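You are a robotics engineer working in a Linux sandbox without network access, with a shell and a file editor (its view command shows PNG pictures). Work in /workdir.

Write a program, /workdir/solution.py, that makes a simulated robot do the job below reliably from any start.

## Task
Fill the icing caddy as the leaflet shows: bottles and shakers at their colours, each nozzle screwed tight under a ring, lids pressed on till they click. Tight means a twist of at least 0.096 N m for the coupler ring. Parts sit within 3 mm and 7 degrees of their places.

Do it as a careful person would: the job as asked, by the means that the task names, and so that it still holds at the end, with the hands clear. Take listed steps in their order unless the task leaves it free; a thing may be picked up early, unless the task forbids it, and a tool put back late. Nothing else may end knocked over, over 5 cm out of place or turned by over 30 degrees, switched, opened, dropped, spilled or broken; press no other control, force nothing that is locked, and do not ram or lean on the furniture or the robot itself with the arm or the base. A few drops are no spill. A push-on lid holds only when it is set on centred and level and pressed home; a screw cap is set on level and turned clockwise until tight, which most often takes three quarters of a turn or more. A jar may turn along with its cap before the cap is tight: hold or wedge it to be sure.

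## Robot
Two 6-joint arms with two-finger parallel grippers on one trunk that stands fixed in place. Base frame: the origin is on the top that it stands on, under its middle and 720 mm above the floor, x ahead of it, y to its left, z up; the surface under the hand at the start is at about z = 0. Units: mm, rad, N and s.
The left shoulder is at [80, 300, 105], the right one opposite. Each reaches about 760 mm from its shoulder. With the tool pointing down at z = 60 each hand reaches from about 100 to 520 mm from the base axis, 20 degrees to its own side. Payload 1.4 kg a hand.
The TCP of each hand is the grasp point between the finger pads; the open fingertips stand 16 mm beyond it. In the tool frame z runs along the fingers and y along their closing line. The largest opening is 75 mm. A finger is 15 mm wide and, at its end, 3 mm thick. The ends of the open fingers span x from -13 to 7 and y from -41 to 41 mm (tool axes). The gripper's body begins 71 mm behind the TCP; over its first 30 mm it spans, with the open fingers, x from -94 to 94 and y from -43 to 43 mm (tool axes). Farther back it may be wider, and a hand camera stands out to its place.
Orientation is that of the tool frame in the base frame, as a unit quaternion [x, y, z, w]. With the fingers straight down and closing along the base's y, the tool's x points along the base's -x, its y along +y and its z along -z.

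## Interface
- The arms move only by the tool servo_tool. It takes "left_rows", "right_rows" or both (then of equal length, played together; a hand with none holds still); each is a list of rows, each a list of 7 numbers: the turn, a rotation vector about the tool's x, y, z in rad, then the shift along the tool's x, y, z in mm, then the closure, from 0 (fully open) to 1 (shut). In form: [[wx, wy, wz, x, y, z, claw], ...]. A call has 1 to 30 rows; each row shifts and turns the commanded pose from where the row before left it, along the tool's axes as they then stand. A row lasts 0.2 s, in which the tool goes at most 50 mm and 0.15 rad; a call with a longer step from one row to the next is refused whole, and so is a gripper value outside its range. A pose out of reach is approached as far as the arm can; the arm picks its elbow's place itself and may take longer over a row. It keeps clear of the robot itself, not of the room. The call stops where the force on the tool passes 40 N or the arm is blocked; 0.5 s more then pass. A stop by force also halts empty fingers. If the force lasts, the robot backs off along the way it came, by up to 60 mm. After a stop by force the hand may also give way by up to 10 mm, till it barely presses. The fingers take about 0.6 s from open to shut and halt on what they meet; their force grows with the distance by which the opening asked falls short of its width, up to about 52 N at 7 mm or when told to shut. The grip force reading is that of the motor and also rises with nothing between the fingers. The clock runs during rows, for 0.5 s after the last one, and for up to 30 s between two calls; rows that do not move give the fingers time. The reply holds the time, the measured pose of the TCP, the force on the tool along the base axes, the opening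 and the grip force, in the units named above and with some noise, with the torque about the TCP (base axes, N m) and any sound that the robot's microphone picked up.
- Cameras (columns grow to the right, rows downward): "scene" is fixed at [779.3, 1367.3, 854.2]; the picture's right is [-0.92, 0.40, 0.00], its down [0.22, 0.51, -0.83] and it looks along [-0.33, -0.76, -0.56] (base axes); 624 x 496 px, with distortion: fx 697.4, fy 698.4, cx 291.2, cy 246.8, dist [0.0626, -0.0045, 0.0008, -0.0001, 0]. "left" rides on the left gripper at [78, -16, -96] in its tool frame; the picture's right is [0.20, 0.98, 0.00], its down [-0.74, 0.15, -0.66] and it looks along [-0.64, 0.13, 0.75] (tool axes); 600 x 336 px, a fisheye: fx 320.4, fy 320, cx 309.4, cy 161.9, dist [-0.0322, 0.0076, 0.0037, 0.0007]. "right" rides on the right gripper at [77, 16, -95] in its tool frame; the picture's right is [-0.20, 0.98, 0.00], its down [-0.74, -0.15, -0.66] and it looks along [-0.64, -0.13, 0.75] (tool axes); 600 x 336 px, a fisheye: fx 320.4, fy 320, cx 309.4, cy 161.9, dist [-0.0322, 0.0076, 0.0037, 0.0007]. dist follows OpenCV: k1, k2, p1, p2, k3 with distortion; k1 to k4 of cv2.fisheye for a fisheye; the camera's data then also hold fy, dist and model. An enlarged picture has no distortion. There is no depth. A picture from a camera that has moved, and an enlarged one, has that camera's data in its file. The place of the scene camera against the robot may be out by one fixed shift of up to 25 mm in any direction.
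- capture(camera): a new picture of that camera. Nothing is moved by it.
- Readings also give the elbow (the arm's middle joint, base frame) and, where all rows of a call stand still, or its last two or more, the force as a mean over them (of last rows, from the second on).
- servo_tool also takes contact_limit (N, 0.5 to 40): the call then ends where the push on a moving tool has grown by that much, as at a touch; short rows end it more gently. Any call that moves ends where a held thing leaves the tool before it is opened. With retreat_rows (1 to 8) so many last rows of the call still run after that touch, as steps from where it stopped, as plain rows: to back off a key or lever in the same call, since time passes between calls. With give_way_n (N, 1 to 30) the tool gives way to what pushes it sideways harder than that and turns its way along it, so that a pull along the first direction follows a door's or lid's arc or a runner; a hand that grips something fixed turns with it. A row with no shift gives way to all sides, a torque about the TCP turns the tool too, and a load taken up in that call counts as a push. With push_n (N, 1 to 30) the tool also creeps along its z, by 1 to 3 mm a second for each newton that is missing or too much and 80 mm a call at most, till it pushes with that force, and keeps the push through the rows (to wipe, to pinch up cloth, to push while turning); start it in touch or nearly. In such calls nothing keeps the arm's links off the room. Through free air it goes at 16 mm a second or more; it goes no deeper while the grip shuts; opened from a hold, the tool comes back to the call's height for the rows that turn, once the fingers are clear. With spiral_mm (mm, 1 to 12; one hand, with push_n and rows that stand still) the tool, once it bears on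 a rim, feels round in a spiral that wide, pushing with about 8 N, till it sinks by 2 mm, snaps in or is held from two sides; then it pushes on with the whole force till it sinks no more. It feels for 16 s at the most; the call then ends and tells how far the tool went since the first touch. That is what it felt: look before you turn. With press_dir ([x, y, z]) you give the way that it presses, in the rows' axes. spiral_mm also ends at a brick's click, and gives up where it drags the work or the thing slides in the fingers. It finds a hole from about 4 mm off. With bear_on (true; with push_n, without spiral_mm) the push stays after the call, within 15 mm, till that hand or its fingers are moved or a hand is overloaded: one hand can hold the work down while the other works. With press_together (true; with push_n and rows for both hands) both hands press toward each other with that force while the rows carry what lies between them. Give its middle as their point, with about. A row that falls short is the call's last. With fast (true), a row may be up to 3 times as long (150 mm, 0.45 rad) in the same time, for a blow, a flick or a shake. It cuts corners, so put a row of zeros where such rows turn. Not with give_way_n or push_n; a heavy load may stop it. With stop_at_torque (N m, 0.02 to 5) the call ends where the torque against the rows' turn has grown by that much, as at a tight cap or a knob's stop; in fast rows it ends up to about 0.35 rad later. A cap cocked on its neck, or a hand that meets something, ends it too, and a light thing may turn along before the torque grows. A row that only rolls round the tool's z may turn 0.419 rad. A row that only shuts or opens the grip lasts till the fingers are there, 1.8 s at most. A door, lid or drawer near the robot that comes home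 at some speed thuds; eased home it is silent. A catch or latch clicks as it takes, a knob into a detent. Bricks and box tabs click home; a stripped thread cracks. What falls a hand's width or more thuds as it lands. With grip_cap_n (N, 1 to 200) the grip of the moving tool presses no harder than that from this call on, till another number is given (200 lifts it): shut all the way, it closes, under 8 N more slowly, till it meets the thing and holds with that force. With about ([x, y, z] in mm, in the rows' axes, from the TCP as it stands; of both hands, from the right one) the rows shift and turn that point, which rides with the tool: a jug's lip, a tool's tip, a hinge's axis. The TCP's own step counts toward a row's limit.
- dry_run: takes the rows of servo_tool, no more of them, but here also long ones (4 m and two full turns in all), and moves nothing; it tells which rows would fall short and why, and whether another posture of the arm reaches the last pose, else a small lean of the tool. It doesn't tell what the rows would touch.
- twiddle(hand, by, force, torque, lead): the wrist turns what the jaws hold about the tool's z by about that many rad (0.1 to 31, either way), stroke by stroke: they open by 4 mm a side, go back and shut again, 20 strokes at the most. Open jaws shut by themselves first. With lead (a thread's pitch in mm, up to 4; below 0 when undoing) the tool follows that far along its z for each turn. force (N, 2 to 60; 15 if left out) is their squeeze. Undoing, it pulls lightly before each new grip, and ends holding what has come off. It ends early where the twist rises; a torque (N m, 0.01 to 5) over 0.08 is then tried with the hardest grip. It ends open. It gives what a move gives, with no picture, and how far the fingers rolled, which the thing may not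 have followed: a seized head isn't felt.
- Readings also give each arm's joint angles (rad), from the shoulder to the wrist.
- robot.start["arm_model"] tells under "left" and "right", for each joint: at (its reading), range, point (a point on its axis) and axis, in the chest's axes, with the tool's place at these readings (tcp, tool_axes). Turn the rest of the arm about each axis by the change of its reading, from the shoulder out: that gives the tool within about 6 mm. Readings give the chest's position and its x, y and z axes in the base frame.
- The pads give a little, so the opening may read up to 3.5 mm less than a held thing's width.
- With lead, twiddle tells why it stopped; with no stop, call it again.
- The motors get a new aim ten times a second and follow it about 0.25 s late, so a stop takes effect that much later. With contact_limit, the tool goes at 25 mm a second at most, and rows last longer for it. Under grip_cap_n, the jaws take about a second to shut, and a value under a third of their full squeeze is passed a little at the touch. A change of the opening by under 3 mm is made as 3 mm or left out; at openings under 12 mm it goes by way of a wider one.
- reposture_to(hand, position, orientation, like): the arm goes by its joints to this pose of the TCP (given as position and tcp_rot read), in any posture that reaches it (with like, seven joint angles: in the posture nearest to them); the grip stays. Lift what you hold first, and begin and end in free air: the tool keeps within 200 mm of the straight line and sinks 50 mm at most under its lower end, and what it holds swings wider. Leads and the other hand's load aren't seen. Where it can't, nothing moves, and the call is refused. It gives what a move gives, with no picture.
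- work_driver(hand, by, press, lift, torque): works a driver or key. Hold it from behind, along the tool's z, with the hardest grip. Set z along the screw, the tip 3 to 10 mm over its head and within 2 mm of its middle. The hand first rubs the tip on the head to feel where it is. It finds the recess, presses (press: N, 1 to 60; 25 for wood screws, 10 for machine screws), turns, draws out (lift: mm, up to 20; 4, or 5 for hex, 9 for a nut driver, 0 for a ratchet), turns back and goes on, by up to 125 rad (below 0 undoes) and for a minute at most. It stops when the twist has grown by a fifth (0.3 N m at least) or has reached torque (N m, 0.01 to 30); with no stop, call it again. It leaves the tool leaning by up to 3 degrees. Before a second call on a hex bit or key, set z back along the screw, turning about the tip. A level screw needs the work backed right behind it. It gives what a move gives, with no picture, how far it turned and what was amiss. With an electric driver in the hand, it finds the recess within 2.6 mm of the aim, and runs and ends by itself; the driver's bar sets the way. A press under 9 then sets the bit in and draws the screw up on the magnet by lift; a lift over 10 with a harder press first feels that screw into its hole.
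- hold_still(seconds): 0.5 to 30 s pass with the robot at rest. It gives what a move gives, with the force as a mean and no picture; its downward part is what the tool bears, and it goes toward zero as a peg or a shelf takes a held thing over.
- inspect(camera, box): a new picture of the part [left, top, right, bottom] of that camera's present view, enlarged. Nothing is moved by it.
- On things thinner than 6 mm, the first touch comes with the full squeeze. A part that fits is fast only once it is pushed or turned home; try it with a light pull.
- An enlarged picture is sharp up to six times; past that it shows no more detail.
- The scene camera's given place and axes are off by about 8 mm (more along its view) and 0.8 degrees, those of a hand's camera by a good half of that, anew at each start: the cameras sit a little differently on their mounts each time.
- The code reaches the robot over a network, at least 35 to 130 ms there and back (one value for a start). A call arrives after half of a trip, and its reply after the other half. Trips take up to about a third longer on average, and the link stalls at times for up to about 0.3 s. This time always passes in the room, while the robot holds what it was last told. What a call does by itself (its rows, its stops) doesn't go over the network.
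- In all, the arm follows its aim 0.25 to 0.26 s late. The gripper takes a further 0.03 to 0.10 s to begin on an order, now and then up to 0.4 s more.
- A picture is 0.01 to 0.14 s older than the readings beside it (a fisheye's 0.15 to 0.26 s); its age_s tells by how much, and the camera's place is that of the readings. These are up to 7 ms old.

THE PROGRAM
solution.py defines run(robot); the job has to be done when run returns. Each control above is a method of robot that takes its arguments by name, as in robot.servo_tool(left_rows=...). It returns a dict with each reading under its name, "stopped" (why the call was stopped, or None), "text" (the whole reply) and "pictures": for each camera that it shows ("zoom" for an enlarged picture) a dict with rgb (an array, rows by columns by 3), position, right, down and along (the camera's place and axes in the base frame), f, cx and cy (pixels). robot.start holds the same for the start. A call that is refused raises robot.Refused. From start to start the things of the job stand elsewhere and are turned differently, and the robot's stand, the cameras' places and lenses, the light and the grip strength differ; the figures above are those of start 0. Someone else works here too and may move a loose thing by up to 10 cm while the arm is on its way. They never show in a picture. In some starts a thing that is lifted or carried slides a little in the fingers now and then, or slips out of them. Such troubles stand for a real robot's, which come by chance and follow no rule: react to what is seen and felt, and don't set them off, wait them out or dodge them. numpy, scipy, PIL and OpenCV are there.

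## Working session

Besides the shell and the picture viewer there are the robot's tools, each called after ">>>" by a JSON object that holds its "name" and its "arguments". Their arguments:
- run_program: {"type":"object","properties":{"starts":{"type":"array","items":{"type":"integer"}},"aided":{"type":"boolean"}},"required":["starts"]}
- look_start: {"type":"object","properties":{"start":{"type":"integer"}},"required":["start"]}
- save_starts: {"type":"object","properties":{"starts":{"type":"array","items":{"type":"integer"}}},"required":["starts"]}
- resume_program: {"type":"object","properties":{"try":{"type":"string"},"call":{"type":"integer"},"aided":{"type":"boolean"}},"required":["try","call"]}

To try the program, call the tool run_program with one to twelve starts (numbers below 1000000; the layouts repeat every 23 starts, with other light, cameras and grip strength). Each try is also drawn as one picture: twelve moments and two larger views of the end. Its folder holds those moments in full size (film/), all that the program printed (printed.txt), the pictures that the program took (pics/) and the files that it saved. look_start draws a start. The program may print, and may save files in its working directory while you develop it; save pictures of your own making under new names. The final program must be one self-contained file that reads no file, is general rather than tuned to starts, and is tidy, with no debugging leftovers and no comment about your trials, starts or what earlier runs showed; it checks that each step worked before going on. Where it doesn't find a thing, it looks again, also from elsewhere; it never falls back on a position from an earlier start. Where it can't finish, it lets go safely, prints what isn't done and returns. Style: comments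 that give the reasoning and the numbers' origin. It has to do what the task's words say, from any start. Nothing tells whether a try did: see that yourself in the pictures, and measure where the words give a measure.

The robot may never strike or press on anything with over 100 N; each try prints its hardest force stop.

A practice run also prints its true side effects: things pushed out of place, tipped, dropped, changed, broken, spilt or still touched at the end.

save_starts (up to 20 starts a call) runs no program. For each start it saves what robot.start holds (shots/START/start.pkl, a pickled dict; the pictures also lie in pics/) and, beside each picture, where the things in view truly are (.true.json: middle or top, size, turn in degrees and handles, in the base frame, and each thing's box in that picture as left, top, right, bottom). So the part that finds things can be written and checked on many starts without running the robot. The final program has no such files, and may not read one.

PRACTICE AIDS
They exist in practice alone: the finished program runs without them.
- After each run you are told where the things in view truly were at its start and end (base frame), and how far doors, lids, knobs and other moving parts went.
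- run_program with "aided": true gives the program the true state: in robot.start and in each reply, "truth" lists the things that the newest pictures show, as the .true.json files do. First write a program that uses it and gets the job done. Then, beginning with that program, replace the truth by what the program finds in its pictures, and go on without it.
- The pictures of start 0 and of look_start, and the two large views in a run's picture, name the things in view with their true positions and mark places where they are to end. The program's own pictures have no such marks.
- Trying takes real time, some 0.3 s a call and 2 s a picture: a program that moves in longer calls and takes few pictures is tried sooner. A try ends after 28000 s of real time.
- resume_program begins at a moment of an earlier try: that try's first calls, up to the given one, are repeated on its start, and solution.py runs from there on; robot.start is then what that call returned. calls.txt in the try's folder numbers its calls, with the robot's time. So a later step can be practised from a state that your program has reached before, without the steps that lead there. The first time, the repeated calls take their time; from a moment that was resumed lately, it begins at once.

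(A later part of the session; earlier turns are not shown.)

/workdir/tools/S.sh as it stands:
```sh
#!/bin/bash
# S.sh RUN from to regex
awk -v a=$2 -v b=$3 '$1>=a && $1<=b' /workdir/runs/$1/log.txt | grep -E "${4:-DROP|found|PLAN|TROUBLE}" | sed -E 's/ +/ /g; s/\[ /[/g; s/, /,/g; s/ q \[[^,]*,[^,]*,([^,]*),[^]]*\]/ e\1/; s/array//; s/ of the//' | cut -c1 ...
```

>>> {"name": "run_program", "arguments": {"starts": [115,116,117,119,125,126,127,129,130,132,133,137]}}

```text
start 115: the program ran to its end; ended at 1690 s after 920 calls; force stops 0; side effects: none; picture: runs/040_start115/film.png
truly, at the start (base frame, mm): sprinkle shaker middle [423.0, 673.0, 26.0], turned 99.0 degrees; icing bottle middle [587.0, 429.0, 49.0], turned -18.0 degrees; icing nozzle middle [267.0, 379.0, 16.0], turned 74.0 degrees; icing bottle middle [658.0, 339.0, 49.0], turned -135.0 degrees; icing nozzle middle [160.0, 235.0, 16.0], turned 90.0 degrees; icing bottle middle [634.0, 520.0, 49.0], turned 33.0 degrees; icing nozzle middle [270.0, 233.0, 22.0], turned 160.0 degrees; icing bottle middle [718.0, 400.0, 49.0], turned -135.0 degrees; icing nozzle middle [194.0, 252.0, 8.0], turned -135.0 degrees; sprinkle shaker middle [556.0, 485.0, 32.0], turned 55.0 degrees; sprinkle shaker middle [411.0, 409.0, 32.0], turned -151.0 degrees; coupler ring middle [209.0, 53.0, 14.0], turned -135.0 degrees; coupler ring middle [159.0, 4.0, 14.0], turned -135.0 degrees; coupler ring middle [139.0, 110.0, 14.0], turned 178.0 degrees; coupler ring middle [97.0, 43.0, 14.0], turned -42.0 degrees; shaker lid middle [258.0, 4.0, 13.0], turned -135.0 degrees
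truly, at the end (base frame, mm): sprinkle shaker middle [353.0, 162.0, 38.0], turned -133.0 degrees; icing bottle middle [467.0, 185.0, 55.0], turned -47.0 degrees; icing nozzle middle [467.0, 185.0, 106.0], turned 66.0 degrees; icing bottle middle [421.0, 139.0, 55.0], turned 135.0 degrees; icing nozzle middle [376.0, 94.0, 106.0], turned -33.0 degrees; icing bottle middle [376.0, 94.0, 55.0], turned -46.0 degrees; icing nozzle middle [422.0, 139.0, 106.0], turned 179.0 degrees; icing bottle middle [331.0, 50.0, 55.0], turned 135.0 degrees; icing nozzle middle [330.0, 50.0, 106.0], turned 16.0 degrees; sprinkle shaker middle [398.0, 207.0, 38.0], turned -4.0 degrees; sprinkle shaker middle [307.0, 117.0, 38.0], turned -121.0 degrees; coupler ring middle [467.0, 185.0, 88.0], turned -108.0 degrees; coupler ring middle [421.0, 139.0, 88.0], turned -117.0 degrees; coupler ring middle [376.0, 94.0, 88.0], turned 69.0 degrees; coupler ring middle [331.0, 50.0, 88.0], turned -175.0 degrees; shaker lid middle [353.0, 162.0, 63.0], turned -5.0 degrees
undone 0 cpu 64

start 116: the program ran to its end; ended at 1705 s after 890 calls; force stops 0; side effects: none; picture: runs/040_start116/film.png
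truly, at the start (base frame, mm): sprinkle shaker middle [620.0, 528.0, 32.0], turned -82.0 degrees; icing bottle middle [496.0, 334.0, 49.0], turned 37.0 degrees; icing nozzle middle [406.0, 314.0, 22.0], turned 42.0 degrees; icing bottle middle [681.0, 315.0, 49.0], turned -100.0 degrees; icing nozzle middle [271.0, 354.0, 16.0], turned -169.0 degrees; icing bottle middle [636.0, 453.0, 49.0], turned -87.0 degrees; icing nozzle middle [223.0, 222.0, 22.0], turned -70.0 degrees; icing bottle middle [718.0, 400.0, 49.0], turned -135.0 degrees; icing nozzle middle [223.0, 166.0, 22.0], turned -135.0 degrees; sprinkle shaker middle [507.0, 577.0, 16.0], turned 43.0 degrees; sprinkle shaker middle [444.0, 395.0, 32.0], turned 51.0 degrees; coupler ring middle [209.0, 53.0, 14.0], turned -135.0 degrees; coupler ring middle [159.0, 4.0, 14.0], turned -135.0 degrees; coupler ring middle [174.0, 193.0, 11.0], turned -53.0 degrees; coupler ring middle [122.0, 81.0, 14.0], turned 40.0 degrees; shaker lid middle [258.0, 4.0, 13.0], turned -135.0 degrees
truly, at the end (base frame, mm): sprinkle shaker middle [353.0, 163.0, 38.0], turned -22.0 degrees; icing bottle middle [467.0, 185.0, 55.0], turned -46.0 degrees; icing nozzle middle [376.0, 94.0, 106.0], turned -6.0 degrees; icing bottle middle [421.0, 140.0, 55.0], turned -44.0 degrees; icing nozzle middle [466.0, 185.0, 106.0], turned -172.0 degrees; icing bottle middle [376.0, 94.0, 55.0], turned -135.0 degrees; icing nozzle middle [330.0, 49.0, 106.0], turned -179.0 degrees; icing bottle middle [330.0, 49.0, 55.0], turned 135.0 degrees; icing nozzle middle [422.0, 140.0, 106.0], turned -87.0 degrees; sprinkle shaker middle [398.0, 208.0, 38.0], turned 64.0 degrees; sprinkle shaker middle [308.0, 118.0, 38.0], turned 0.0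 degrees; coupler ring middle [421.0, 140.0, 88.0], turned -114.0 degrees; coupler ring middle [467.0, 185.0, 88.0], turned -74.0 degrees; coupler ring middle [330.0, 49.0, 88.0], turned 0.0 degrees; coupler ring middle [376.0, 94.0, 88.0], turned 153.0 degrees; shaker lid middle [353.0, 163.0, 63.0], turned -75.0 degrees
a shaker is no longer where it was
undone 0 cpu 63

start 117: the program ran to its end; ended at 1576 s after 806 calls; force stops 0; side effects: none; picture: runs/040_start117/film.png
truly, at the start (base frame, mm): sprinkle shaker middle [164.0, -66.0, 32.0], turned 176.0 degrees; icing bottle middle [290.0, -145.0, 49.0], turned -90.0 degrees; icing nozzle middle [139.0, -336.0, 19.0], turned -51.0 degrees; icing bottle middle [394.0, -134.0, 49.0], turned -47.0 degrees; icing nozzle middle [138.0, -468.0, 19.0], turned -156.0 degrees; icing bottle middle [290.0, -60.0, 49.0], turned -90.0 degrees; icing nozzle middle [218.0, -524.0, 22.0], turned 13.0 degrees; icing bottle middle [362.0, -30.0, 49.0], turned -145.0 degrees; icing nozzle middle [111.0, -574.0, 8.0], turned -94.0 degrees; sprinkle shaker middle [229.0, -89.0, 32.0], turned -156.0 degrees; sprinkle shaker middle [182.0, -265.0, 32.0], turned 169.0 degrees; coupler ring middle [260.0, -665.0, 14.0], turned -90.0 degrees; coupler ring middle [260.0, -735.0, 14.0], turned -90.0 degrees; coupler ring middle [163.0, -662.0, 14.0], turned -94.0 degrees; coupler ring middle [45.0, -623.0, 8.0], turned 88.0 degrees; shaker lid middle [330.0, -665.0, 13.0], turned -90.0 degrees
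truly, at the end (base frame, mm): sprinkle shaker middle [285.0, -484.0, 38.0], turned 15.0 degrees; icing bottle middle [350.0, -390.0, 55.0], turned -90.0 degrees; icing nozzle middle [349.0, -582.0, 106.0], turned 52.0 degrees; icing bottle middle [349.0, -453.0, 55.0], turned 179.0 degrees; icing nozzle middle [349.0, -453.0, 106.0], turned 155.0 degrees; icing bottle middle [349.0, -517.0, 55.0], turned 89.0 degrees; icing nozzle middle [350.0, -390.0, 106.0], turned 145.0 degrees; icing bottle middle [349.0, -582.0, 55.0], turned 90.0 degrees; icing nozzle middle [348.0, -518.0, 106.0], turned 17.0 degrees; sprinkle shaker middle [285.0, -421.0, 38.0], turned 69.0 degrees; sprinkle shaker middle [285.0, -548.0, 38.0], turned 112.0 degrees; coupler ring middle [349.0, -453.0, 88.0], turned -37.0 degrees; coupler ring middle [349.0, -517.0, 88.0], turned -114.0 degrees; coupler ring middle [349.0, -582.0, 88.0], turned -33.0 degrees; coupler ring middle [350.0, -390.0, 88.0], turned 161.0 degrees; shaker lid middle [285.0, -421.0, 63.0], turned -60.0 degrees
undone 0 cpu 59

start 119: the program ran to its end; ended at 1756 s after 1000 calls; force stops 0; side effects: none; picture: runs/040_start119/film.png
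truly, at the start (base frame, mm): sprinkle shaker middle [581.0, 574.0, 32.0], turned 136.0 degrees; icing bottle middle [591.0, 485.0, 49.0], turned 171.0 degrees; icing nozzle middle [263.0, 447.0, 16.0], turned -53.0 degrees; icing bottle middle [658.0, 410.0, 49.0], turned -135.0 degrees; icing nozzle middle [185.0, 360.0, 16.0], turned 102.0 degrees; icing bottle middle [663.0, 553.0, 49.0], turned 113.0 degrees; icing nozzle middle [133.0, 332.0, 16.0], turned 118.0 degrees; icing bottle middle [718.0, 470.0, 49.0], turned -135.0 degrees; icing nozzle middle [159.0, 226.0, 22.0], turned -76.0 degrees; sprinkle shaker middle [473.0, 664.0, 26.0], turned 131.0 degrees; sprinkle shaker middle [505.0, 489.0, 32.0], turned -161.0 degrees; coupler ring middle [209.0, 124.0, 14.0], turned -135.0 degrees; coupler ring middle [159.0, 74.0, 14.0], turned -135.0 degrees; coupler ring middle [161.0, 151.0, 14.0], turned 50.0 degrees; coupler ring middle [110.0, 124.0, 14.0], turned -135.0 degrees; shaker lid middle [258.0, 74.0, 13.0], turned -135.0 degrees
truly, at the end (base frame, mm): sprinkle shaker middle [353.0, 233.0, 38.0], turned 139.0 degrees; icing bottle middle [467.0, 255.0, 55.0], turned 133.0 degrees; icing nozzle middle [466.0, 255.0, 106.0], turned -93.0 degrees; icing bottle middle [421.0, 210.0, 55.0], turned -136.0 degrees; icing nozzle middle [421.0, 209.0, 106.0], turned 9.0 degrees; icing bottle middle [376.0, 164.0, 55.0], turned 134.0 degrees; icing nozzle middle [331.0, 119.0, 106.0], turned 99.0 degrees; icing bottle middle [331.0, 119.0, 55.0], turned 135.0 degrees; icing nozzle middle [376.0, 165.0, 106.0], turned 168.0 degrees; sprinkle shaker middle [398.0, 278.0, 38.0], turned 118.0 degrees; sprinkle shaker middle [308.0, 189.0, 38.0],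 turned 169.0 degrees; coupler ring middle [421.0, 210.0, 88.0], turned -107.0 degrees; coupler ring middle [467.0, 255.0, 88.0], turned -52.0 degrees; coupler ring middle [376.0, 164.0, 88.0], turned 118.0 degrees; coupler ring middle [331.0, 119.0, 88.0], turned 99.0 degrees; shaker lid middle [353.0, 233.0, 63.0], turned -5.0 degrees
undone 0 cpu 66

start 125: the program ran to its end; ended at 1656 s after 935 calls; force stops 0; side effects: none; picture: runs/040_start125/film.png
truly, at the start (base frame, mm): sprinkle shaker middle [106.0, -72.0, 26.0], turned 19.0 degrees; icing bottle middle [290.0, -145.0, 49.0], turned -90.0 degrees; icing nozzle middle [137.0, -318.0, 19.0], turned -100.0 degrees; icing bottle middle [396.0, -147.0, 49.0], turned 82.0 degrees; icing nozzle middle [130.0, -426.0, 16.0], turned 31.0 degrees; icing bottle middle [290.0, -60.0, 49.0], turned -90.0 degrees; icing nozzle middle [113.0, -539.0, 8.0], turned 94.0 degrees; icing bottle middle [375.0, -60.0, 49.0], turned -90.0 degrees; icing nozzle middle [72.0, -547.0, 16.0], turned 6.0 degrees; sprinkle shaker middle [205.0, -100.0, 32.0], turned -90.0 degrees; sprinkle shaker middle [163.0, -166.0, 32.0], turned -123.0 degrees; coupler ring middle [260.0, -665.0, 14.0], turned -90.0 degrees; coupler ring middle [260.0, -735.0, 14.0], turned -90.0 degrees; coupler ring middle [137.0, -684.0, 11.0], turned -27.0 degrees; coupler ring middle [190.0, -735.0, 14.0], turned -90.0 degrees; shaker lid middle [330.0, -665.0, 13.0], turned -90.0 degrees
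truly, at the end (base frame, mm): sprinkle shaker middle [285.0, -485.0, 38.0], turned -148.0 degrees; icing bottle middle [350.0, -390.0, 55.0], turned -91.0 degrees; icing nozzle middle [349.0, -581.0, 106.0], turned -21.0 degrees; icing bottle middle [349.0, -453.0, 55.0], turned 0.0 degrees; icing nozzle middle [349.0, -453.0, 106.0], turned 44.0 degrees; icing bottle middle [349.0, -518.0, 55.0], turned 180.0 degrees; icing nozzle middle [349.0, -518.0, 106.0], turned -156.0 degrees; icing bottle middle [349.0, -581.0, 55.0], turned 180.0 degrees; icing nozzle middle [350.0, -389.0, 106.0], turned 139.0 degrees; sprinkle shaker middle [286.0, -420.0, 38.0], turned 117.0 degrees; sprinkle shaker middle [285.0, -548.0, 38.0], turned 56.0 degrees; coupler ring middle [350.0, -390.0, 88.0], turned -31.0 degrees; coupler ring middle [349.0, -581.0, 88.0], turned -75.0 degrees; coupler ring middle [349.0, -518.0, 88.0], turned -52.0 degrees; coupler ring middle [349.0, -453.0, 88.0], turned -45.0 degrees; shaker lid middle [286.0, -420.0, 63.0], turned -80.0 degrees
a bottle slipped out of the fingers
a nozzle slipped out of the fingers
a shaker slipped out of the fingers
undone 0 cpu 77

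start 126: the program ran to its end; ended at 1769 s after 921 calls; force stops 0; side effects: none; picture: runs/040_start126/film.png
truly, at the start (base frame, mm): sprinkle shaker middle [529.0, 618.0, 26.0], turned -74.0 degrees; icing bottle middle [537.0, 382.0, 49.0], turned -31.0 degrees; icing nozzle middle [435.0, 351.0, 22.0], turned 4.0 degrees; icing bottle middle [668.0, 347.0, 49.0], turned -124.0 degrees; icing nozzle middle [288.0, 287.0, 22.0], turned 120.0 degrees; icing bottle middle [675.0, 489.0, 49.0], turned -4.0 degrees; icing nozzle middle [210.0, 302.0, 16.0], turned 9.0 degrees; icing bottle middle [732.0, 449.0, 49.0], turned -127.0 degrees; icing nozzle middle [223.0, 166.0, 22.0], turned -135.0 degrees; sprinkle shaker middle [576.0, 476.0, 32.0], turned 131.0 degrees; sprinkle shaker middle [421.0, 537.0, 26.0], turned -72.0 degrees; coupler ring middle [200.0, 36.0, 14.0], turned -135.0 degrees; coupler ring middle [159.0, 4.0, 14.0], turned -135.0 degrees; coupler ring middle [124.0, 130.0, 13.0], turned 42.0 degrees; coupler ring middle [110.0, 32.0, 14.0], turned -29.0 degrees; shaker lid middle [258.0, 4.0, 13.0], turned -135.0 degrees
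truly, at the end (base frame, mm): sprinkle shaker middle [353.0, 163.0, 38.0], turned -56.0 degrees; icing bottle middle [467.0, 184.0, 55.0], turned -46.0 degrees; icing nozzle middle [467.0, 185.0, 106.0], turned -32.0 degrees; icing bottle middle [421.0, 139.0, 55.0], turned -46.0 degrees; icing nozzle middle [331.0, 49.0, 106.0], turned 7.0 degrees; icing bottle middle [376.0, 94.0, 55.0], turned -45.0 degrees; icing nozzle middle [376.0, 94.0, 106.0], turned 25.0 degrees; icing bottle middle [331.0, 49.0, 55.0], turned 135.0 degrees; icing nozzle middle [422.0, 140.0, 106.0], turned -101.0 degrees; sprinkle shaker middle [399.0, 208.0, 38.0], turned -55.0 degrees; sprinkle shaker middle [307.0, 117.0, 38.0], turned -103.0 degrees; coupler ring middle [467.0, 184.0, 88.0], turned -16.0 degrees; coupler ring middle [421.0, 139.0, 88.0], turned -97.0 degrees; coupler ring middle [331.0, 49.0, 88.0], turned -89.0 degrees; coupler ring middle [376.0, 94.0, 88.0], turned -156.0 degrees; shaker lid middle [353.0, 163.0, 63.0], turned -5.0 degrees
a bottle slipped out of the fingers
undone 0 cpu 68

start 127: the program ran to its end; ended at 2109 s after 1268 calls; force stops 0; side effects: none; picture: runs/040_start127/film.png
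truly, at the start (base frame, mm): sprinkle shaker middle [585.0, 567.0, 32.0], turned -39.0 degrees; icing bottle middle [534.0, 368.0, 49.0], turned -161.0 degrees; icing nozzle middle [376.0, 363.0, 22.0], turned -158.0 degrees; icing bottle middle [658.0, 339.0, 49.0], turned -135.0 degrees; icing nozzle middle [255.0, 350.0, 16.0], turned 18.0 degrees; icing bottle middle [660.0, 433.0, 49.0], turned 177.0 degrees; icing nozzle middle [235.0, 220.0, 22.0], turned -97.0 degrees; icing bottle middle [718.0, 400.0, 49.0], turned -135.0 degrees; icing nozzle middle [197.0, 129.0, 22.0], turned -54.0 degrees; sprinkle shaker middle [441.0, 625.0, 26.0], turned -22.0 degrees; sprinkle shaker middle [447.0, 414.0, 32.0], turned 77.0 degrees; coupler ring middle [209.0, 53.0, 14.0], turned -135.0 degrees; coupler ring middle [159.0, 4.0, 14.0], turned -135.0 degrees; coupler ring middle [118.0, 130.0, 11.0], turned -42.0 degrees; coupler ring middle [110.0, 53.0, 14.0], turned -135.0 degrees; shaker lid middle [258.0, 4.0, 13.0], turned -135.0 degrees
truly, at the end (base frame, mm): sprinkle shaker middle [354.0, 162.0, 38.0], turned -53.0 degrees; icing bottle middle [467.0, 186.0, 55.0], turned 135.0 degrees; icing nozzle middle [376.0, 95.0, 106.0], turned 157.0 degrees; icing bottle middle [421.0, 140.0, 55.0], turned 136.0 degrees; icing nozzle middle [467.0, 187.0, 106.0], turned 60.0 degrees; icing bottle middle [376.0, 95.0, 55.0], turned 45.0 degrees; icing nozzle middle [330.0, 50.0, 106.0], turned -153.0 degrees; icing bottle middle [330.0, 49.0, 55.0], turned 135.0 degrees; icing nozzle middle [421.0, 140.0, 106.0], turned -42.0 degrees; sprinkle shaker middle [399.0, 208.0, 38.0], turned 146.0 degrees; sprinkle shaker middle [308.0, 117.0, 38.0], turned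 35.0 degrees; coupler ring middle [421.0, 140.0, 88.0], turned -124.0 degrees; coupler ring middle [467.0, 186.0, 88.0], turned -61.0 degrees; coupler ring middle [330.0, 49.0, 88.0], turned 177.0 degrees; coupler ring middle [376.0, 95.0, 88.0], turned -15.0 degrees; shaker lid middle [354.0, 162.0, 63.0], turned 0.0 degrees
a bottle slipped out of the fingers
undone 0 cpu 81

start 129: the program ran to its end; ended at 1937 s after 1067 calls; force stops 0; side effects: none; picture: runs/040_start129/film.png
truly, at the start (base frame, mm): sprinkle shaker middle [548.0, 616.0, 16.0], turned -130.0 degrees; icing bottle middle [597.0, 400.0, 49.0], turned -135.0 degrees; icing nozzle middle [392.0, 305.0, 22.0], turned 158.0 degrees; icing bottle middle [697.0, 300.0, 49.0], turned 11.0 degrees; icing nozzle middle [340.0, 286.0, 22.0], turned 54.0 degrees; icing bottle middle [658.0, 460.0, 49.0], turned -135.0 degrees; icing nozzle middle [137.0, 226.0, 16.0], turned 82.0 degrees; icing bottle middle [684.0, 406.0, 49.0], turned 138.0 degrees; icing nozzle middle [145.0, 202.0, 8.0], turned 38.0 degrees; sprinkle shaker middle [533.0, 513.0, 32.0], turned -134.0 degrees; sprinkle shaker middle [475.0, 356.0, 32.0], turned -79.0 degrees; coupler ring middle [209.0, 53.0, 14.0], turned -135.0 degrees; coupler ring middle [133.0, -11.0, 14.0], turned 68.0 degrees; coupler ring middle [182.0, 105.0, 14.0], turned -30.0 degrees; coupler ring middle [60.0, 148.0, 8.0], turned 47.0 degrees; shaker lid middle [258.0, 4.0, 13.0], turned -135.0 degrees
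truly, at the end (base frame, mm): sprinkle shaker middle [353.0, 162.0, 38.0], turned 138.0 degrees; icing bottle middle [467.0, 185.0, 55.0], turned 132.0 degrees; icing nozzle middle [422.0, 139.0, 106.0], turned 90.0 degrees; icing bottle middle [421.0, 139.0, 55.0], turned 44.0 degrees; icing nozzle middle [466.0, 184.0, 106.0], turned 16.0 degrees; icing bottle middle [376.0, 94.0, 55.0], turned 135.0 degrees; icing nozzle middle [376.0, 93.0, 106.0], turned -52.0 degrees; icing bottle middle [331.0, 49.0, 55.0], turned 43.0 degrees; icing nozzle middle [331.0, 49.0, 106.0], turned 171.0 degrees; sprinkle shaker middle [398.0, 208.0, 38.0], turned 4.0 degrees; sprinkle shaker middle [307.0, 117.0, 38.0], turned -19.0 degrees; coupler ring middle [421.0, 139.0, 88.0], turned -74.0 degrees; coupler ring middle [376.0, 94.0, 88.0], turned -143.0 degrees; coupler ring middle [467.0, 185.0, 88.0], turned 22.0 degrees; coupler ring middle [331.0, 49.0, 88.0], turned 101.0 degrees; shaker lid middle [353.0, 162.0, 63.0], turned 0.0 degrees
undone 0 cpu 108

start 130: the program ran to its end; ended at 1451 s after 797 calls; force stops 0; side effects: none; picture: runs/040_start130/film.png
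truly, at the start (base frame, mm): sprinkle shaker middle [530.0, 579.0, 32.0], turned -98.0 degrees; icing bottle middle [512.0, 419.0, 49.0], turned 4.0 degrees; icing nozzle middle [365.0, 383.0, 22.0], turned -105.0 degrees; icing bottle middle [622.0, 375.0, 49.0], turned -135.0 degrees; icing nozzle middle [248.0, 282.0, 22.0], turned -107.0 degrees; icing bottle middle [554.0, 508.0, 49.0], turned -135.0 degrees; icing nozzle middle [230.0, 244.0, 22.0], turned -135.0 degrees; icing bottle middle [682.0, 435.0, 49.0], turned -135.0 degrees; icing nozzle middle [177.0, 226.0, 22.0], turned 171.0 degrees; sprinkle shaker middle [453.0, 619.0, 26.0], turned 165.0 degrees; sprinkle shaker middle [324.0, 498.0, 26.0], turned 178.0 degrees; coupler ring middle [171.0, 69.0, 14.0], turned -35.0 degrees; coupler ring middle [118.0, 16.0, 14.0], turned 95.0 degrees; coupler ring middle [136.0, 168.0, 14.0], turned 11.0 degrees; coupler ring middle [101.0, 86.0, 14.0], turned -55.0 degrees; shaker lid middle [235.0, 13.0, 13.0], turned -60.0 degrees
truly, at the end (base frame, mm): sprinkle shaker middle [317.0, 198.0, 38.0], turned 162.0 degrees; icing bottle middle [432.0, 220.0, 55.0], turned -46.0 degrees; icing nozzle middle [432.0, 220.0, 106.0], turned -125.0 degrees; icing bottle middle [386.0, 174.0, 55.0], turned -135.0 degrees; icing nozzle middle [386.0, 175.0, 106.0], turned -136.0 degrees; icing bottle middle [341.0, 130.0, 55.0], turned 133.0 degrees; icing nozzle middle [340.0, 130.0, 106.0], turned 154.0 degrees; icing bottle middle [295.0, 84.0, 55.0], turned 134.0 degrees; icing nozzle middle [294.0, 85.0, 106.0], turned 120.0 degrees; sprinkle shaker middle [363.0, 243.0, 38.0], turned 112.0 degrees; sprinkle shaker middle [272.0, 153.0, 38.0], turned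 -179.0 degrees; coupler ring middle [432.0, 220.0, 88.0], turned 14.0 degrees; coupler ring middle [341.0, 130.0, 88.0], turned 93.0 degrees; coupler ring middle [386.0, 174.0, 88.0], turned 145.0 degrees; coupler ring middle [295.0, 84.0, 88.0], turned 9.0 degrees; shaker lid middle [363.0, 243.0, 63.0], turned 40.0 degrees
undone 0 cpu 55

start 132: the program ran to its end; ended at 1880 s after 1030 calls; force stops 0; side effects: none; picture: runs/040_start132/film.png
truly, at the start (base frame, mm): sprinkle shaker middle [580.0, 577.0, 32.0], turned 125.0 degrees; icing bottle middle [517.0, 361.0, 49.0], turned 126.0 degrees; icing nozzle middle [391.0, 406.0, 19.0], turned -171.0 degrees; icing bottle middle [658.0, 339.0, 49.0], turned -135.0 degrees; icing nozzle middle [219.0, 348.0, 16.0], turned -173.0 degrees; icing bottle middle [665.0, 502.0, 49.0], turned -97.0 degrees; icing nozzle middle [148.0, 270.0, 16.0], turned 48.0 degrees; icing bottle middle [716.0, 437.0, 49.0], turned 21.0 degrees; icing nozzle middle [239.0, 223.0, 22.0], turned -54.0 degrees; sprinkle shaker middle [558.0, 524.0, 32.0], turned 118.0 degrees; sprinkle shaker middle [473.0, 456.0, 32.0], turned 25.0 degrees; coupler ring middle [209.0, 53.0, 14.0], turned -135.0 degrees; coupler ring middle [159.0, 4.0, 14.0], turned -135.0 degrees; coupler ring middle [185.0, 204.0, 11.0], turned 22.0 degrees; coupler ring middle [117.0, 80.0, 14.0], turned 93.0 degrees; shaker lid middle [258.0, 19.0, 13.0], turned 16.0 degrees
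truly, at the end (base frame, mm): sprinkle shaker middle [353.0, 163.0, 38.0], turned 136.0 degrees; icing bottle middle [467.0, 185.0, 55.0], turned 43.0 degrees; icing nozzle middle [421.0, 140.0, 106.0], turned -153.0 degrees; icing bottle middle [422.0, 140.0, 55.0], turned 44.0 degrees; icing nozzle middle [467.0, 185.0, 106.0], turned -162.0 degrees; icing bottle middle [376.0, 94.0, 55.0], turned 135.0 degrees; icing nozzle middle [331.0, 48.0, 106.0], turned -136.0 degrees; icing bottle middle [331.0, 49.0, 55.0], turned -135.0 degrees; icing nozzle middle [376.0, 93.0, 106.0], turned -101.0 degrees; sprinkle shaker middle [398.0, 207.0, 38.0], turned 127.0 degrees; sprinkle shaker middle [308.0, 118.0, 38.0], turned 128.0 degrees; coupler ring middle [422.0, 140.0, 88.0], turned -116.0 degrees; coupler ring middle [467.0, 185.0, 88.0], turned -78.0 degrees; coupler ring middle [376.0, 94.0, 88.0], turned -32.0 degrees; coupler ring middle [331.0, 49.0, 88.0], turned -161.0 degrees; shaker lid middle [353.0, 163.0, 63.0], turned -180.0 degrees
undone 0 cpu 67

start 133: the program ran to its end; ended at 1982 s after 1156 calls; force stops 0; side effects: none; picture: runs/040_start133/film.png
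truly, at the start (base frame, mm): sprinkle shaker middle [575.0, 642.0, 16.0], turned -134.0 degrees; icing bottle middle [593.0, 435.0, 49.0], turned 86.0 degrees; icing nozzle middle [395.0, 423.0, 16.0], turned 133.0 degrees; icing bottle middle [717.0, 380.0, 49.0], turned 108.0 degrees; icing nozzle middle [354.0, 323.0, 22.0], turned 146.0 degrees; icing bottle middle [717.0, 528.0, 49.0], turned 88.0 degrees; icing nozzle middle [278.0, 346.0, 16.0], turned 17.0 degrees; icing bottle middle [758.0, 462.0, 49.0], turned 177.0 degrees; icing nozzle middle [231.0, 284.0, 8.0], turned -142.0 degrees; sprinkle shaker middle [638.0, 520.0, 32.0], turned 59.0 degrees; sprinkle shaker middle [510.0, 412.0, 32.0], turned -69.0 degrees; coupler ring middle [244.0, 88.0, 14.0], turned -135.0 degrees; coupler ring middle [193.0, 22.0, 14.0], turned 90.0 degrees; coupler ring middle [192.0, 207.0, 11.0], turned 12.0 degrees; coupler ring middle [168.0, 107.0, 14.0], turned -25.0 degrees; shaker lid middle [313.0, 21.0, 13.0], turned 137.0 degrees
truly, at the end (base frame, mm): sprinkle shaker middle [390.0, 198.0, 38.0], turned 110.0 degrees; icing bottle middle [502.0, 221.0, 55.0], turned 43.0 degrees; icing nozzle middle [411.0, 130.0, 106.0], turned 148.0 degrees; icing bottle middle [457.0, 175.0, 55.0], turned 44.0 degrees; icing nozzle middle [503.0, 221.0, 106.0], turned 141.0 degrees; icing bottle middle [412.0, 130.0, 55.0], turned -46.0 degrees; icing nozzle middle [457.0, 175.0, 106.0], turned 10.0 degrees; icing bottle middle [366.0, 85.0, 55.0], turned 133.0 degrees; icing nozzle middle [367.0, 84.0, 106.0], turned -106.0 degrees; sprinkle shaker middle [435.0, 243.0, 38.0], turned 71.0 degrees; sprinkle shaker middle [343.0, 153.0, 38.0], turned -97.0 degrees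; coupler ring middle [457.0, 175.0, 88.0], turned -106.0 degrees; coupler ring middle [502.0, 221.0, 88.0], turned 135.0 degrees; coupler ring middle [366.0, 85.0, 88.0], turned -61.0 degrees; coupler ring middle [412.0, 130.0, 88.0], turned 21.0 degrees; shaker lid middle [390.0, 198.0, 63.0], turned -75.0 degrees
undone 0 cpu 84

start 137: the program ran to its end; ended at 2012 s after 1147 calls; force stops 0; side effects: none; picture: runs/040_start137/film.png
truly, at the start (base frame, mm): sprinkle shaker middle [663.0, 535.0, 32.0], turned 23.0 degrees; icing bottle middle [512.0, 349.0, 49.0], turned 103.0 degrees; icing nozzle middle [437.0, 311.0, 22.0], turned 180.0 degrees; icing bottle middle [658.0, 339.0, 49.0], turned -135.0 degrees; icing nozzle middle [199.0, 327.0, 16.0], turned -150.0 degrees; icing bottle middle [662.0, 426.0, 49.0], turned 55.0 degrees; icing nozzle middle [200.0, 253.0, 8.0], turned 6.0 degrees; icing bottle middle [718.0, 400.0, 49.0], turned -135.0 degrees; icing nozzle middle [169.0, 252.0, 16.0], turned -103.0 degrees; sprinkle shaker middle [562.0, 483.0, 32.0], turned -57.0 degrees; sprinkle shaker middle [274.0, 520.0, 26.0], turned -121.0 degrees; coupler ring middle [229.0, 49.0, 14.0], turned -96.0 degrees; coupler ring middle [148.0, -8.0, 14.0], turned -104.0 degrees; coupler ring middle [196.0, 141.0, 14.0], turned 52.0 degrees; coupler ring middle [66.0, 90.0, 11.0], turned 136.0 degrees; shaker lid middle [258.0, 4.0, 13.0], turned -135.0 degrees
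truly, at the end (base frame, mm): sprinkle shaker middle [353.0, 163.0, 38.0], turned 69.0 degrees; icing bottle middle [467.0, 184.0, 55.0], turned 45.0 degrees; icing nozzle middle [467.0, 184.0, 106.0], turned 122.0 degrees; icing bottle middle [421.0, 139.0, 55.0], turned 133.0 degrees; icing nozzle middle [421.0, 140.0, 106.0], turned 127.0 degrees; icing bottle middle [376.0, 94.0, 55.0], turned -45.0 degrees; icing nozzle middle [331.0, 48.0, 106.0], turned -66.0 degrees; icing bottle middle [331.0, 49.0, 55.0], turned 134.0 degrees; icing nozzle middle [376.0, 93.0, 106.0], turned -148.0 degrees; sprinkle shaker middle [398.0, 207.0, 38.0], turned -37.0 degrees; sprinkle shaker middle [308.0, 118.0, 38.0], turned -131.0 degrees; coupler ring middle [421.0, 139.0, 88.0], turned -25.0 degrees; coupler ring middle [376.0, 94.0, 88.0], turned -50.0 degrees; coupler ring middle [467.0, 184.0, 88.0], turned 57.0 degrees; coupler ring middle [331.0, 49.0, 88.0], turned 179.0 degrees; shaker lid middle [353.0, 163.0, 63.0], turned -60.0 degrees
undone 0 cpu 100
```

```bash
cd /workdir; export OPENBLAS_NUM_THREADS=1; timeout 300 python3 tools/shk.py /tmp/m.png $(cd runs; ls -d 040_*); for r in runs/040_*; do echo ${r##*start} $(grep -E " reply " $r/log.txt | grep -cE "snap|click") $(grep -cE "torque grew" $r/log.txt); done | paste -sd';'; for r in runs/040_*; do echo ${r##*start} $(tools/S.sh ${r##*/} 0 9999 "TROUBLE|thud|crack"); done; grep -h "thud" runs/040_*/log.txt runs/039_*/log.txt | cut -c1-220 | head
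```

```text
115 3 16;116 3 16;117 3 16;119 3 16;125 3 16;126 3 16;127 3 16;129 3 16;130 3 16;132 3 16;133 3 16;137 3 16
115
116 703 TROUBLE a shaker is no longer where it was
117
119
125 102 TROUBLE a bottle slipped out fingers;257 TROUBLE a nozzle slipped out fingers;795 TROUBLE a shaker slipped out fingers
126 99 TROUBLE a bottle slipped out fingers
127 84 TROUBLE a bottle slipped out fingers
129
130
132
133
137
```

View /tmp/m.png

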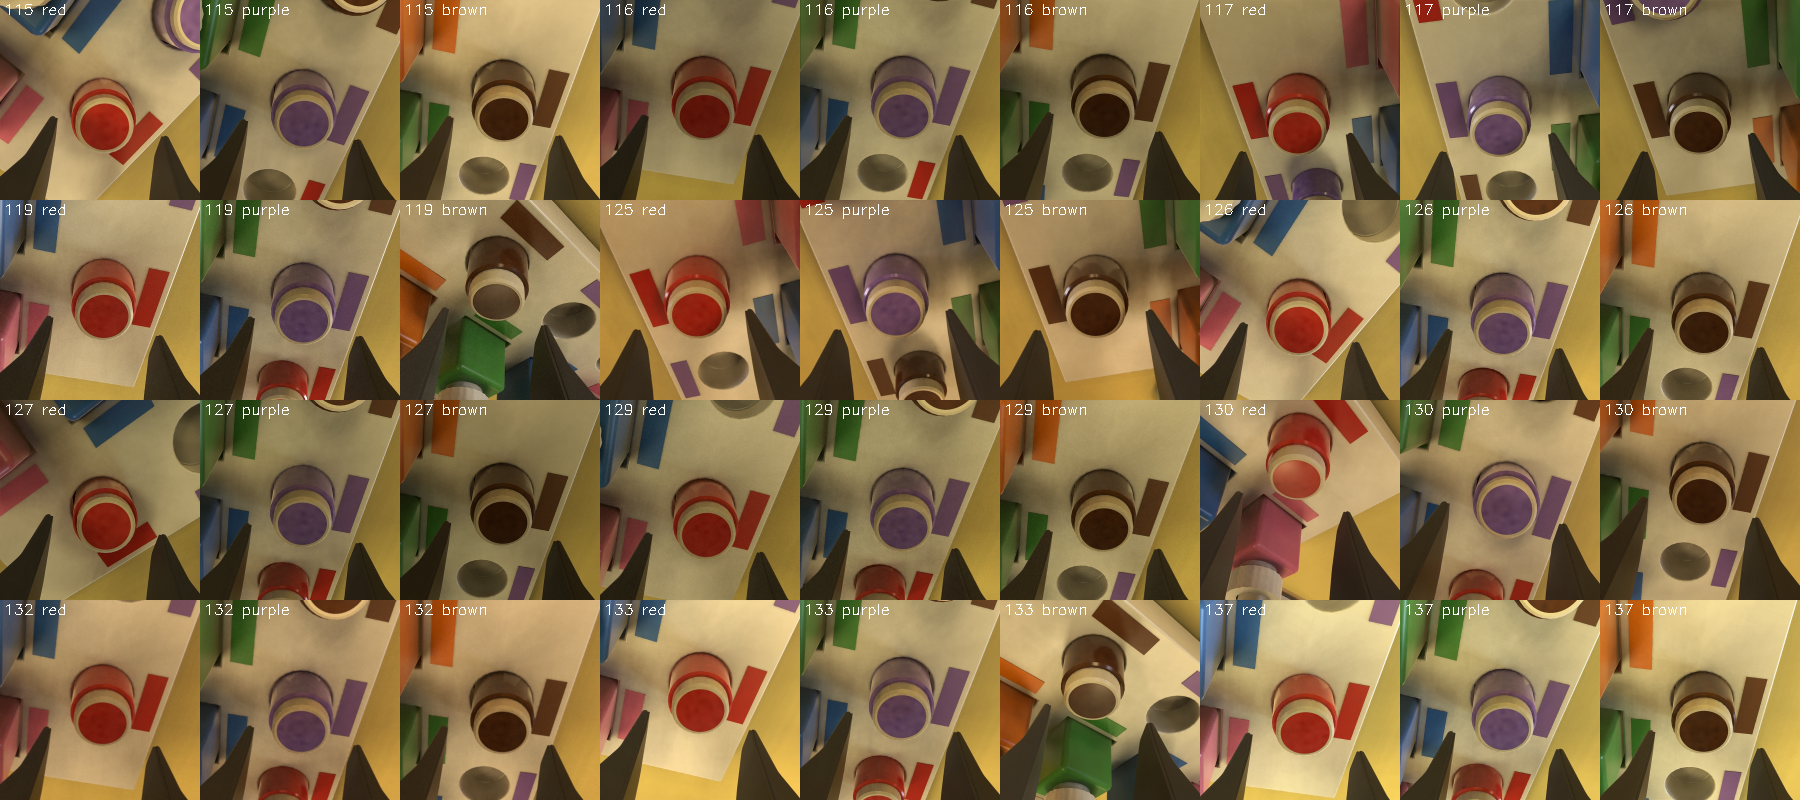

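```bash
cd /workdir; sed -n 1,19p src/b_shapes.py; sed -n 110,221p src/b_shapes.py; sed -n 120,227p src/c_vision.py; cat tools/build.py; awk 'length>100' src/*.py | wc -l; awk 'length>110' src/*.py | wc -l;  awk 'length>105' src/*.py | wc -l
```

```text
# ---------------------------------------------------------------------------------------------
# Shapes. Each has its foot at the origin and gives its signed distance, and its outline as seen
# from an eye (points with tangents).
# ---------------------------------------------------------------------------------------------
def line(a, b, pitch=2.0):
    a, b = np.asarray(a, float), np.asarray(b, float)
    count = max(1, round(norm(b - a) / pitch))
    along = (np.arange(count)[:, None] + 0.5) / count
    return a + along * (b - a), np.tile(unit(b - a), (count, 1))


def circle(radius, centre, count):
    a = np.arange(count) * 2 * np.pi / count
    out = np.c_[np.cos(a), np.sin(a), 0 * a]
    return centre + radius * out, np.cross(UP, out)


def joined(edges):
    return tuple(np.concatenate(part) for part in zip(*edges))
            out *= np.sign(out @ quadrant)
            if (out * quadrant).min() >= 0:  # the sight grazes this rounded edge
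                middle = middle + self.rounding * out
                edges.append(line(middle - way * self.core, middle + way * self.core, 3))
        return joined(edges)


def rectangle(centre, half, pitch):
    corners = np.add(centre, np.array([[1, 1, 0], [-1, 1, 0], [-1, -1, 0], [1, -1, 0]]) * [*half, 0])
    return joined([line(a, b, pitch) for a, b in zip(corners, np.roll(corners, -1, 0))])


class Board(Solid):
    """A flat slab of which the upper face's border shows."""

    def __init__(self, length, width, height):
        self.half = np.array([length, width, height]) / 2
        self.radius, self.height = norm(self.half[:2]), height
        self.border = rectangle(UP * height, self.half[:2], 7)

    def distance(self, points):
        return box_distance(points - UP * self.half, self.half)

    def outline(self, eye):
        return self.border


class Caddy(Board):
    """The block with a row of square pockets and a row of round ones, each above its label."""

    def __init__(self):
        super().__init__(260.0, 132.0, 28.0)
        self.floor, self.square, self.round = 6.0, 21.0, 17.0  # the pockets' floor and half widths
        self.squares = np.array([[x, 34, self.height] for x in (-96, -32, 32, 96)])
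        self.rounds = np.array([[x, -30, self.height] for x in (-64, 0, 64)])
        self.labels = np.vstack([self.squares - [0, 30.5, 0], self.rounds - [0, 26.4, 0]])
        self.border = joined([self.border]
                             + [rectangle(p, (self.square,) * 2, 5) for p in self.squares]
                             + [circle(self.round, p, 22) for p in self.rounds]
                             + [rectangle(p, (17.15, 5.55), 4) for p in self.labels])

    def distance(self, points):
        plan = points[..., None, :2]
        wall = np.minimum(np.abs(plan - self.squares[:, :2]).max(-1).min(-1) - self.square,
                          norm(plan - self.rounds[:, :2]).min(-1) - self.round)
        return np.maximum(super().distance(points), -np.maximum(wall, self.floor - points[..., 2]))


class Gripper(Solid):
    """The gripper in the tool's frame, as measured in the cameras' pictures."""

    TIP, FRONT = 16.0, 6.9  # the fingertips' z; the x of the fingers' straight side
    radius, height = 95.0, -90.0  # a ball round fingers and body, as for the other shapes
    # Corners of a finger, with y counted outward from the opening, and the edges that show.
    CORNERS = np.array([[6.77, 2.55, 16], [6.92, 7.25, -11.24], [6.6, 24.94, -53],
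                        [-5.82, -0.18, 16], [-53.76, 2.24, -39], [6.23, 0.07, 16]])
    EDGES = ((0, 1), (1, 2), (3, 4), (5, 3))

    def __init__(self, opening):
        self.opening = opening

    @staticmethod
    def thickness(z):
        return np.interp(z, [-53, -11.2, 16], [25, 7.25, 2.55])

    @staticmethod
    def back(z):
        return np.interp(z, [-52, -40, 16], [-88, -65, -5.8])

    def distance(self, points):
        x, y, z = np.moveaxis(points, -1, 0)
        y = np.abs(y) - self.opening / 2
        finger = np.max([-y, y - self.thickness(z), x - self.FRONT, 0.75 * (self.back(z) - x),
                         z - self.TIP, -75 - z], 0)
        return np.minimum(finger, box_distance(points - [-41, 0, -85], [50, 44, 16]))

    def outline(self, eye):
        edges = []
        for side, (i, j) in itertools.product((-1, 1), self.EDGES):
            a, b = (self.CORNERS[[i, j]] + [0, self.opening / 2, 0]) * [1, side, 1]
            edges.append(line(a + 0.08 * (b - a), b - 0.12 * (b - a), 2.5))
        return joined(edges)

    def balls(self, camera):
        """Balls (x, y, z, radius) that stand for the hand; the fingers are a skin of points."""
        balls = []
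        for z in (16, 11, 5, -2, -11, -20, -30, -40, -51):
            across = np.linspace(self.back(z), self.FRONT, int(2 - self.back(z) / 6.5))
            skin = [(x, self.thickness(z)) for x in across] + [(x, 0) for x in across[[0, -1]]]
            balls += [(x, side * (y + self.opening / 2), z, 0) for x, y in skin for side in (-1, 1)]
        balls += itertools.product(np.linspace(-80, -2, 5), (-32, -11, 11, 32), [-81], [13])
        balls += [(-44, 0, z, 31) for z in (-110, -135)]  # the roll motor
        lens = camera + [10, 0, -3]
        balls += [(*p, 7) for p in np.linspace([-16, 0, -118], lens, 8)] + [(*lens, 16)]
        return np.array(balls, float)


# The parts, with their sizes as measured in close pictures (their outer sizes are round numbers).
BOTTLE = Bottle(40, 62, 3.7, Turned(
    [(0, 62), (12.3, 62), (12.3, 77.5), (7.9, 77.5), (7.9, 84.5), (6.35, 86), (0, 86)],
    creases=[1], marks=[(5, (0, 0, 86))]))
NOZZLE = Turned([(0, 0), (11.87, 0), (11.87, 1.7), (9.77, 1.7), (9.77, 11), (3.63, 32), (0, 32)],
                creases=[1, 2, 3, 5], marks=[(2.32, (0, 0, 32))])
RING = Turned([(13, 0), (17.05, 0), (17.05, 15), (10.45, 15), (10.45, 11), (13, 11)],
              creases=[1, 2, 3])
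SHAKER = Turned([(0, 0), (14.9, 0), (16, 1.1), (16, 42.7), (14.9, 43.8), (14, 43.8), (14, 49.6),
                 (11.6, 52), (0, 52)], creases=[5], marks=[(11.6, (0, 0, 52))])
LID = Turned([(0, 0), (17.25, 0), (17.25, 11.6), (15.85, 13), (0, 13)], creases=[1],
             marks=[(1.65, UP * 13 + 7.2 * (k > 0) * heading(k * np.pi / 4)) for k in range(9)])
CADDY = Caddy()
MAT = Board(780, 300, 6)
PLATE = Board(72, 200, 14)  # under an arm's column
        self.edge_maps(0)
        offsets = np.arange(-reach - 1, reach + 1.01, 0.5)
        line = pixels[:, None] + offsets[:, None] * normals[:, None]
        along = (normals[:, ::-1] * [1, -1])[:, None]
        profile = sum(self.sample(self.image, line + d * along) for d in (-2, 0, 2)) / 3
        slope, offsets = norm(profile[:, 2:] - profile[:, :-2]), offsets[1:-1]
        before, here, after = slope[:, :-2], slope[:, 1:-1], slope[:, 2:]
        sure = self.sample(self.sure, line[:, 2:-2])
        merit = ((here >= before) & (here > after)) * sure * here ** 0.25 \
            * np.exp(-0.5 * (offsets[1:-1] / reach) ** 2)
        best = np.arange(len(pixels)), merit.argmax(1)
        a, b, c = before[best], here[best], after[best]
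        offset = offsets[1:-1][best[1]] + 0.25 * (a - c) / np.minimum(a - 2 * b + c, -1e-6)
        found = merit[best] > 0
        return offset * found, found * sure[best]


class Fit:
    """Fits a shape's pose in a camera's frame, given a guess and that guess's covariance.

    hidden(points) tells which points other things cover. Afterwards: pose, score (0 to 1, the
    share of the outline in view that lies on edges), shown (the share that is in view), and the
    measurement in information form (information, pull) about the guess.
    """

    GRID = 3000  # the most poses that the coarse search tries

    def __init__(self, view, shape, guess, covariance, hidden=None, tries=4):
        self.view, self.shape, self.guess, self.hidden = view, shape, guess, hidden
        values, vectors = np.linalg.eigh(covariance)
        self.root = vectors * np.sqrt(np.maximum(values, 1e-14))
        self.pose, self.score, self.shown, self.merit = guess, 0.0, 0.0, -1.0
        for start in self.search(tries):
            self.refine(start)

    def outline(self, T):
        points, pixels, normals = self.view.outline(self.shape, T)
        keep = self.view.holds(pixels)
        if self.hidden and keep.any():
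            keep[keep] = ~self.hidden(points[keep])
        return points[keep], normals[keep], keep.sum() / max(len(keep), 1)

    def flow(self, T, points):
        """The points' pixels, and how these move with a step of the pose."""
        pixels = self.view.pixel(points)
        shift = np.stack([self.view.pixel(points + 0.01 * e) - pixels for e in np.eye(3)], -1) * 100
        return pixels, np.concatenate([np.cross((points - T[:3, 3])[:, None], shift), shift], -1)

    def search(self, tries):
        """The best distinct poses within three standard deviations, from coarse to fine."""
        points, normals, _ = self.outline(self.guess)
        if len(points) < 12:
            return []
        points, normals = (a[::1 + len(points) // 110] for a in (points, normals))
        pixels, flow = self.flow(self.guess, points)
        across = np.einsum("ni,nij->nj", normals, flow @ self.root) / np.sqrt(len(points))
        _, sigmas, ways = np.linalg.svd(across, full_matrices=False)  # pixels per deviation
        flow = (flow @ self.root @ ways.T).reshape(-1, 6).T
        sigmas = np.maximum(sigmas, 1e-6)
        for slack in (1, 2, 3, 5, 8, 12, 18, 27):
            counts = np.floor(3 * sigmas / (1.3 * slack) + 0.3)
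            if np.prod(2 * counts + 1) < 2 * self.GRID:
                break
        z = np.array(list(itertools.product(*(np.arange(-n, n + 1) for n in counts))))
        z = z * 1.3 * slack / sigmas
        z = z[norm(z) < 3.6]
        scatter = np.random.default_rng(0).normal(size=(40, 6)) * np.arange(40).clip(0, 1)[:, None]
        for slack in [s for s in (27, 18, 12, 8, 5, 3, 2, 1) if s <= slack]:
            moved = pixels + (z @ flow).reshape(len(z), -1, 2)
            merit = self.view.support(moved, normals, slack).mean(1) * (1 - 0.008 * norm(z) ** 2)
            best = []
            while len(best) < (tries if slack == 1 else 30) and merit.max() > 0:
                best.append(z[merit.argmax()])
                merit[norm((z - best[-1]) * sigmas) < max(slack, 2)] = 0
            if not best:
                return []
            z = (np.array(best)[:, None] + scatter * np.minimum(0.4 * slack / sigmas, 0.6))
            z = z.reshape(-1, 6)
        return [b @ ways for b in best]

    def refine(self, z):
        """Pull the outline onto the nearest edges, with a reach that shrinks to two pixels."""
        T = stepped(self.guess, self.root @ z)
        for reach in (5, 3, 2, 2):
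            if reach > 2:
                points, normals, shown = self.outline(T)
                if len(points) < 12:
                    return
                on_body = apply(inverse(T), points)
            pixels, flow = self.flow(T, apply(T, on_body))
            offset, sure = self.view.seek(pixels, normals, reach)
            J = np.einsum("ni,nij->nj", normals, flow)
            change = np.zeros(6)
            for _ in range(3):
                miss = offset - J @ self.root @ change
                # Neighbouring points err alike: all count as at most 60 points good to a pixel.
                weight = sure / (1 + (3 * miss / reach) ** 2) * min(1, 60 / len(points))
                H, g = J.T @ (J * weight[:, None]), J.T @ (weight * offset)
                change = np.linalg.solve(self.root.T @ H @ self.root + np.eye(6),
                                         self.root.T @ g - z)
            before, z = self.root @ z, z + change
            T = stepped(self.guess, self.root @ z)
        on_edge = self.view.support(pixels + offset[:, None] * normals, normals, 0)
        score = all_round(on_edge * np.exp(-0.5 * miss ** 2), self.view.way(normals))
        merit = score * shown ** 0.25 * (1 - 0.006 * z @ z)
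        if merit > self.merit:
            self.pose, self.score, self.shown, self.merit = T, score, shown, merit
            self.information, self.pull = H, g + H @ before
import sys,glob
parts=sorted(glob.glob('/workdir/src/*.py'))+sys.argv[1:]
open('/workdir/solution.py','w').write('\n\n'.join(open(p).read().rstrip('\n')+'\n' for p in parts))
87
9
29
```

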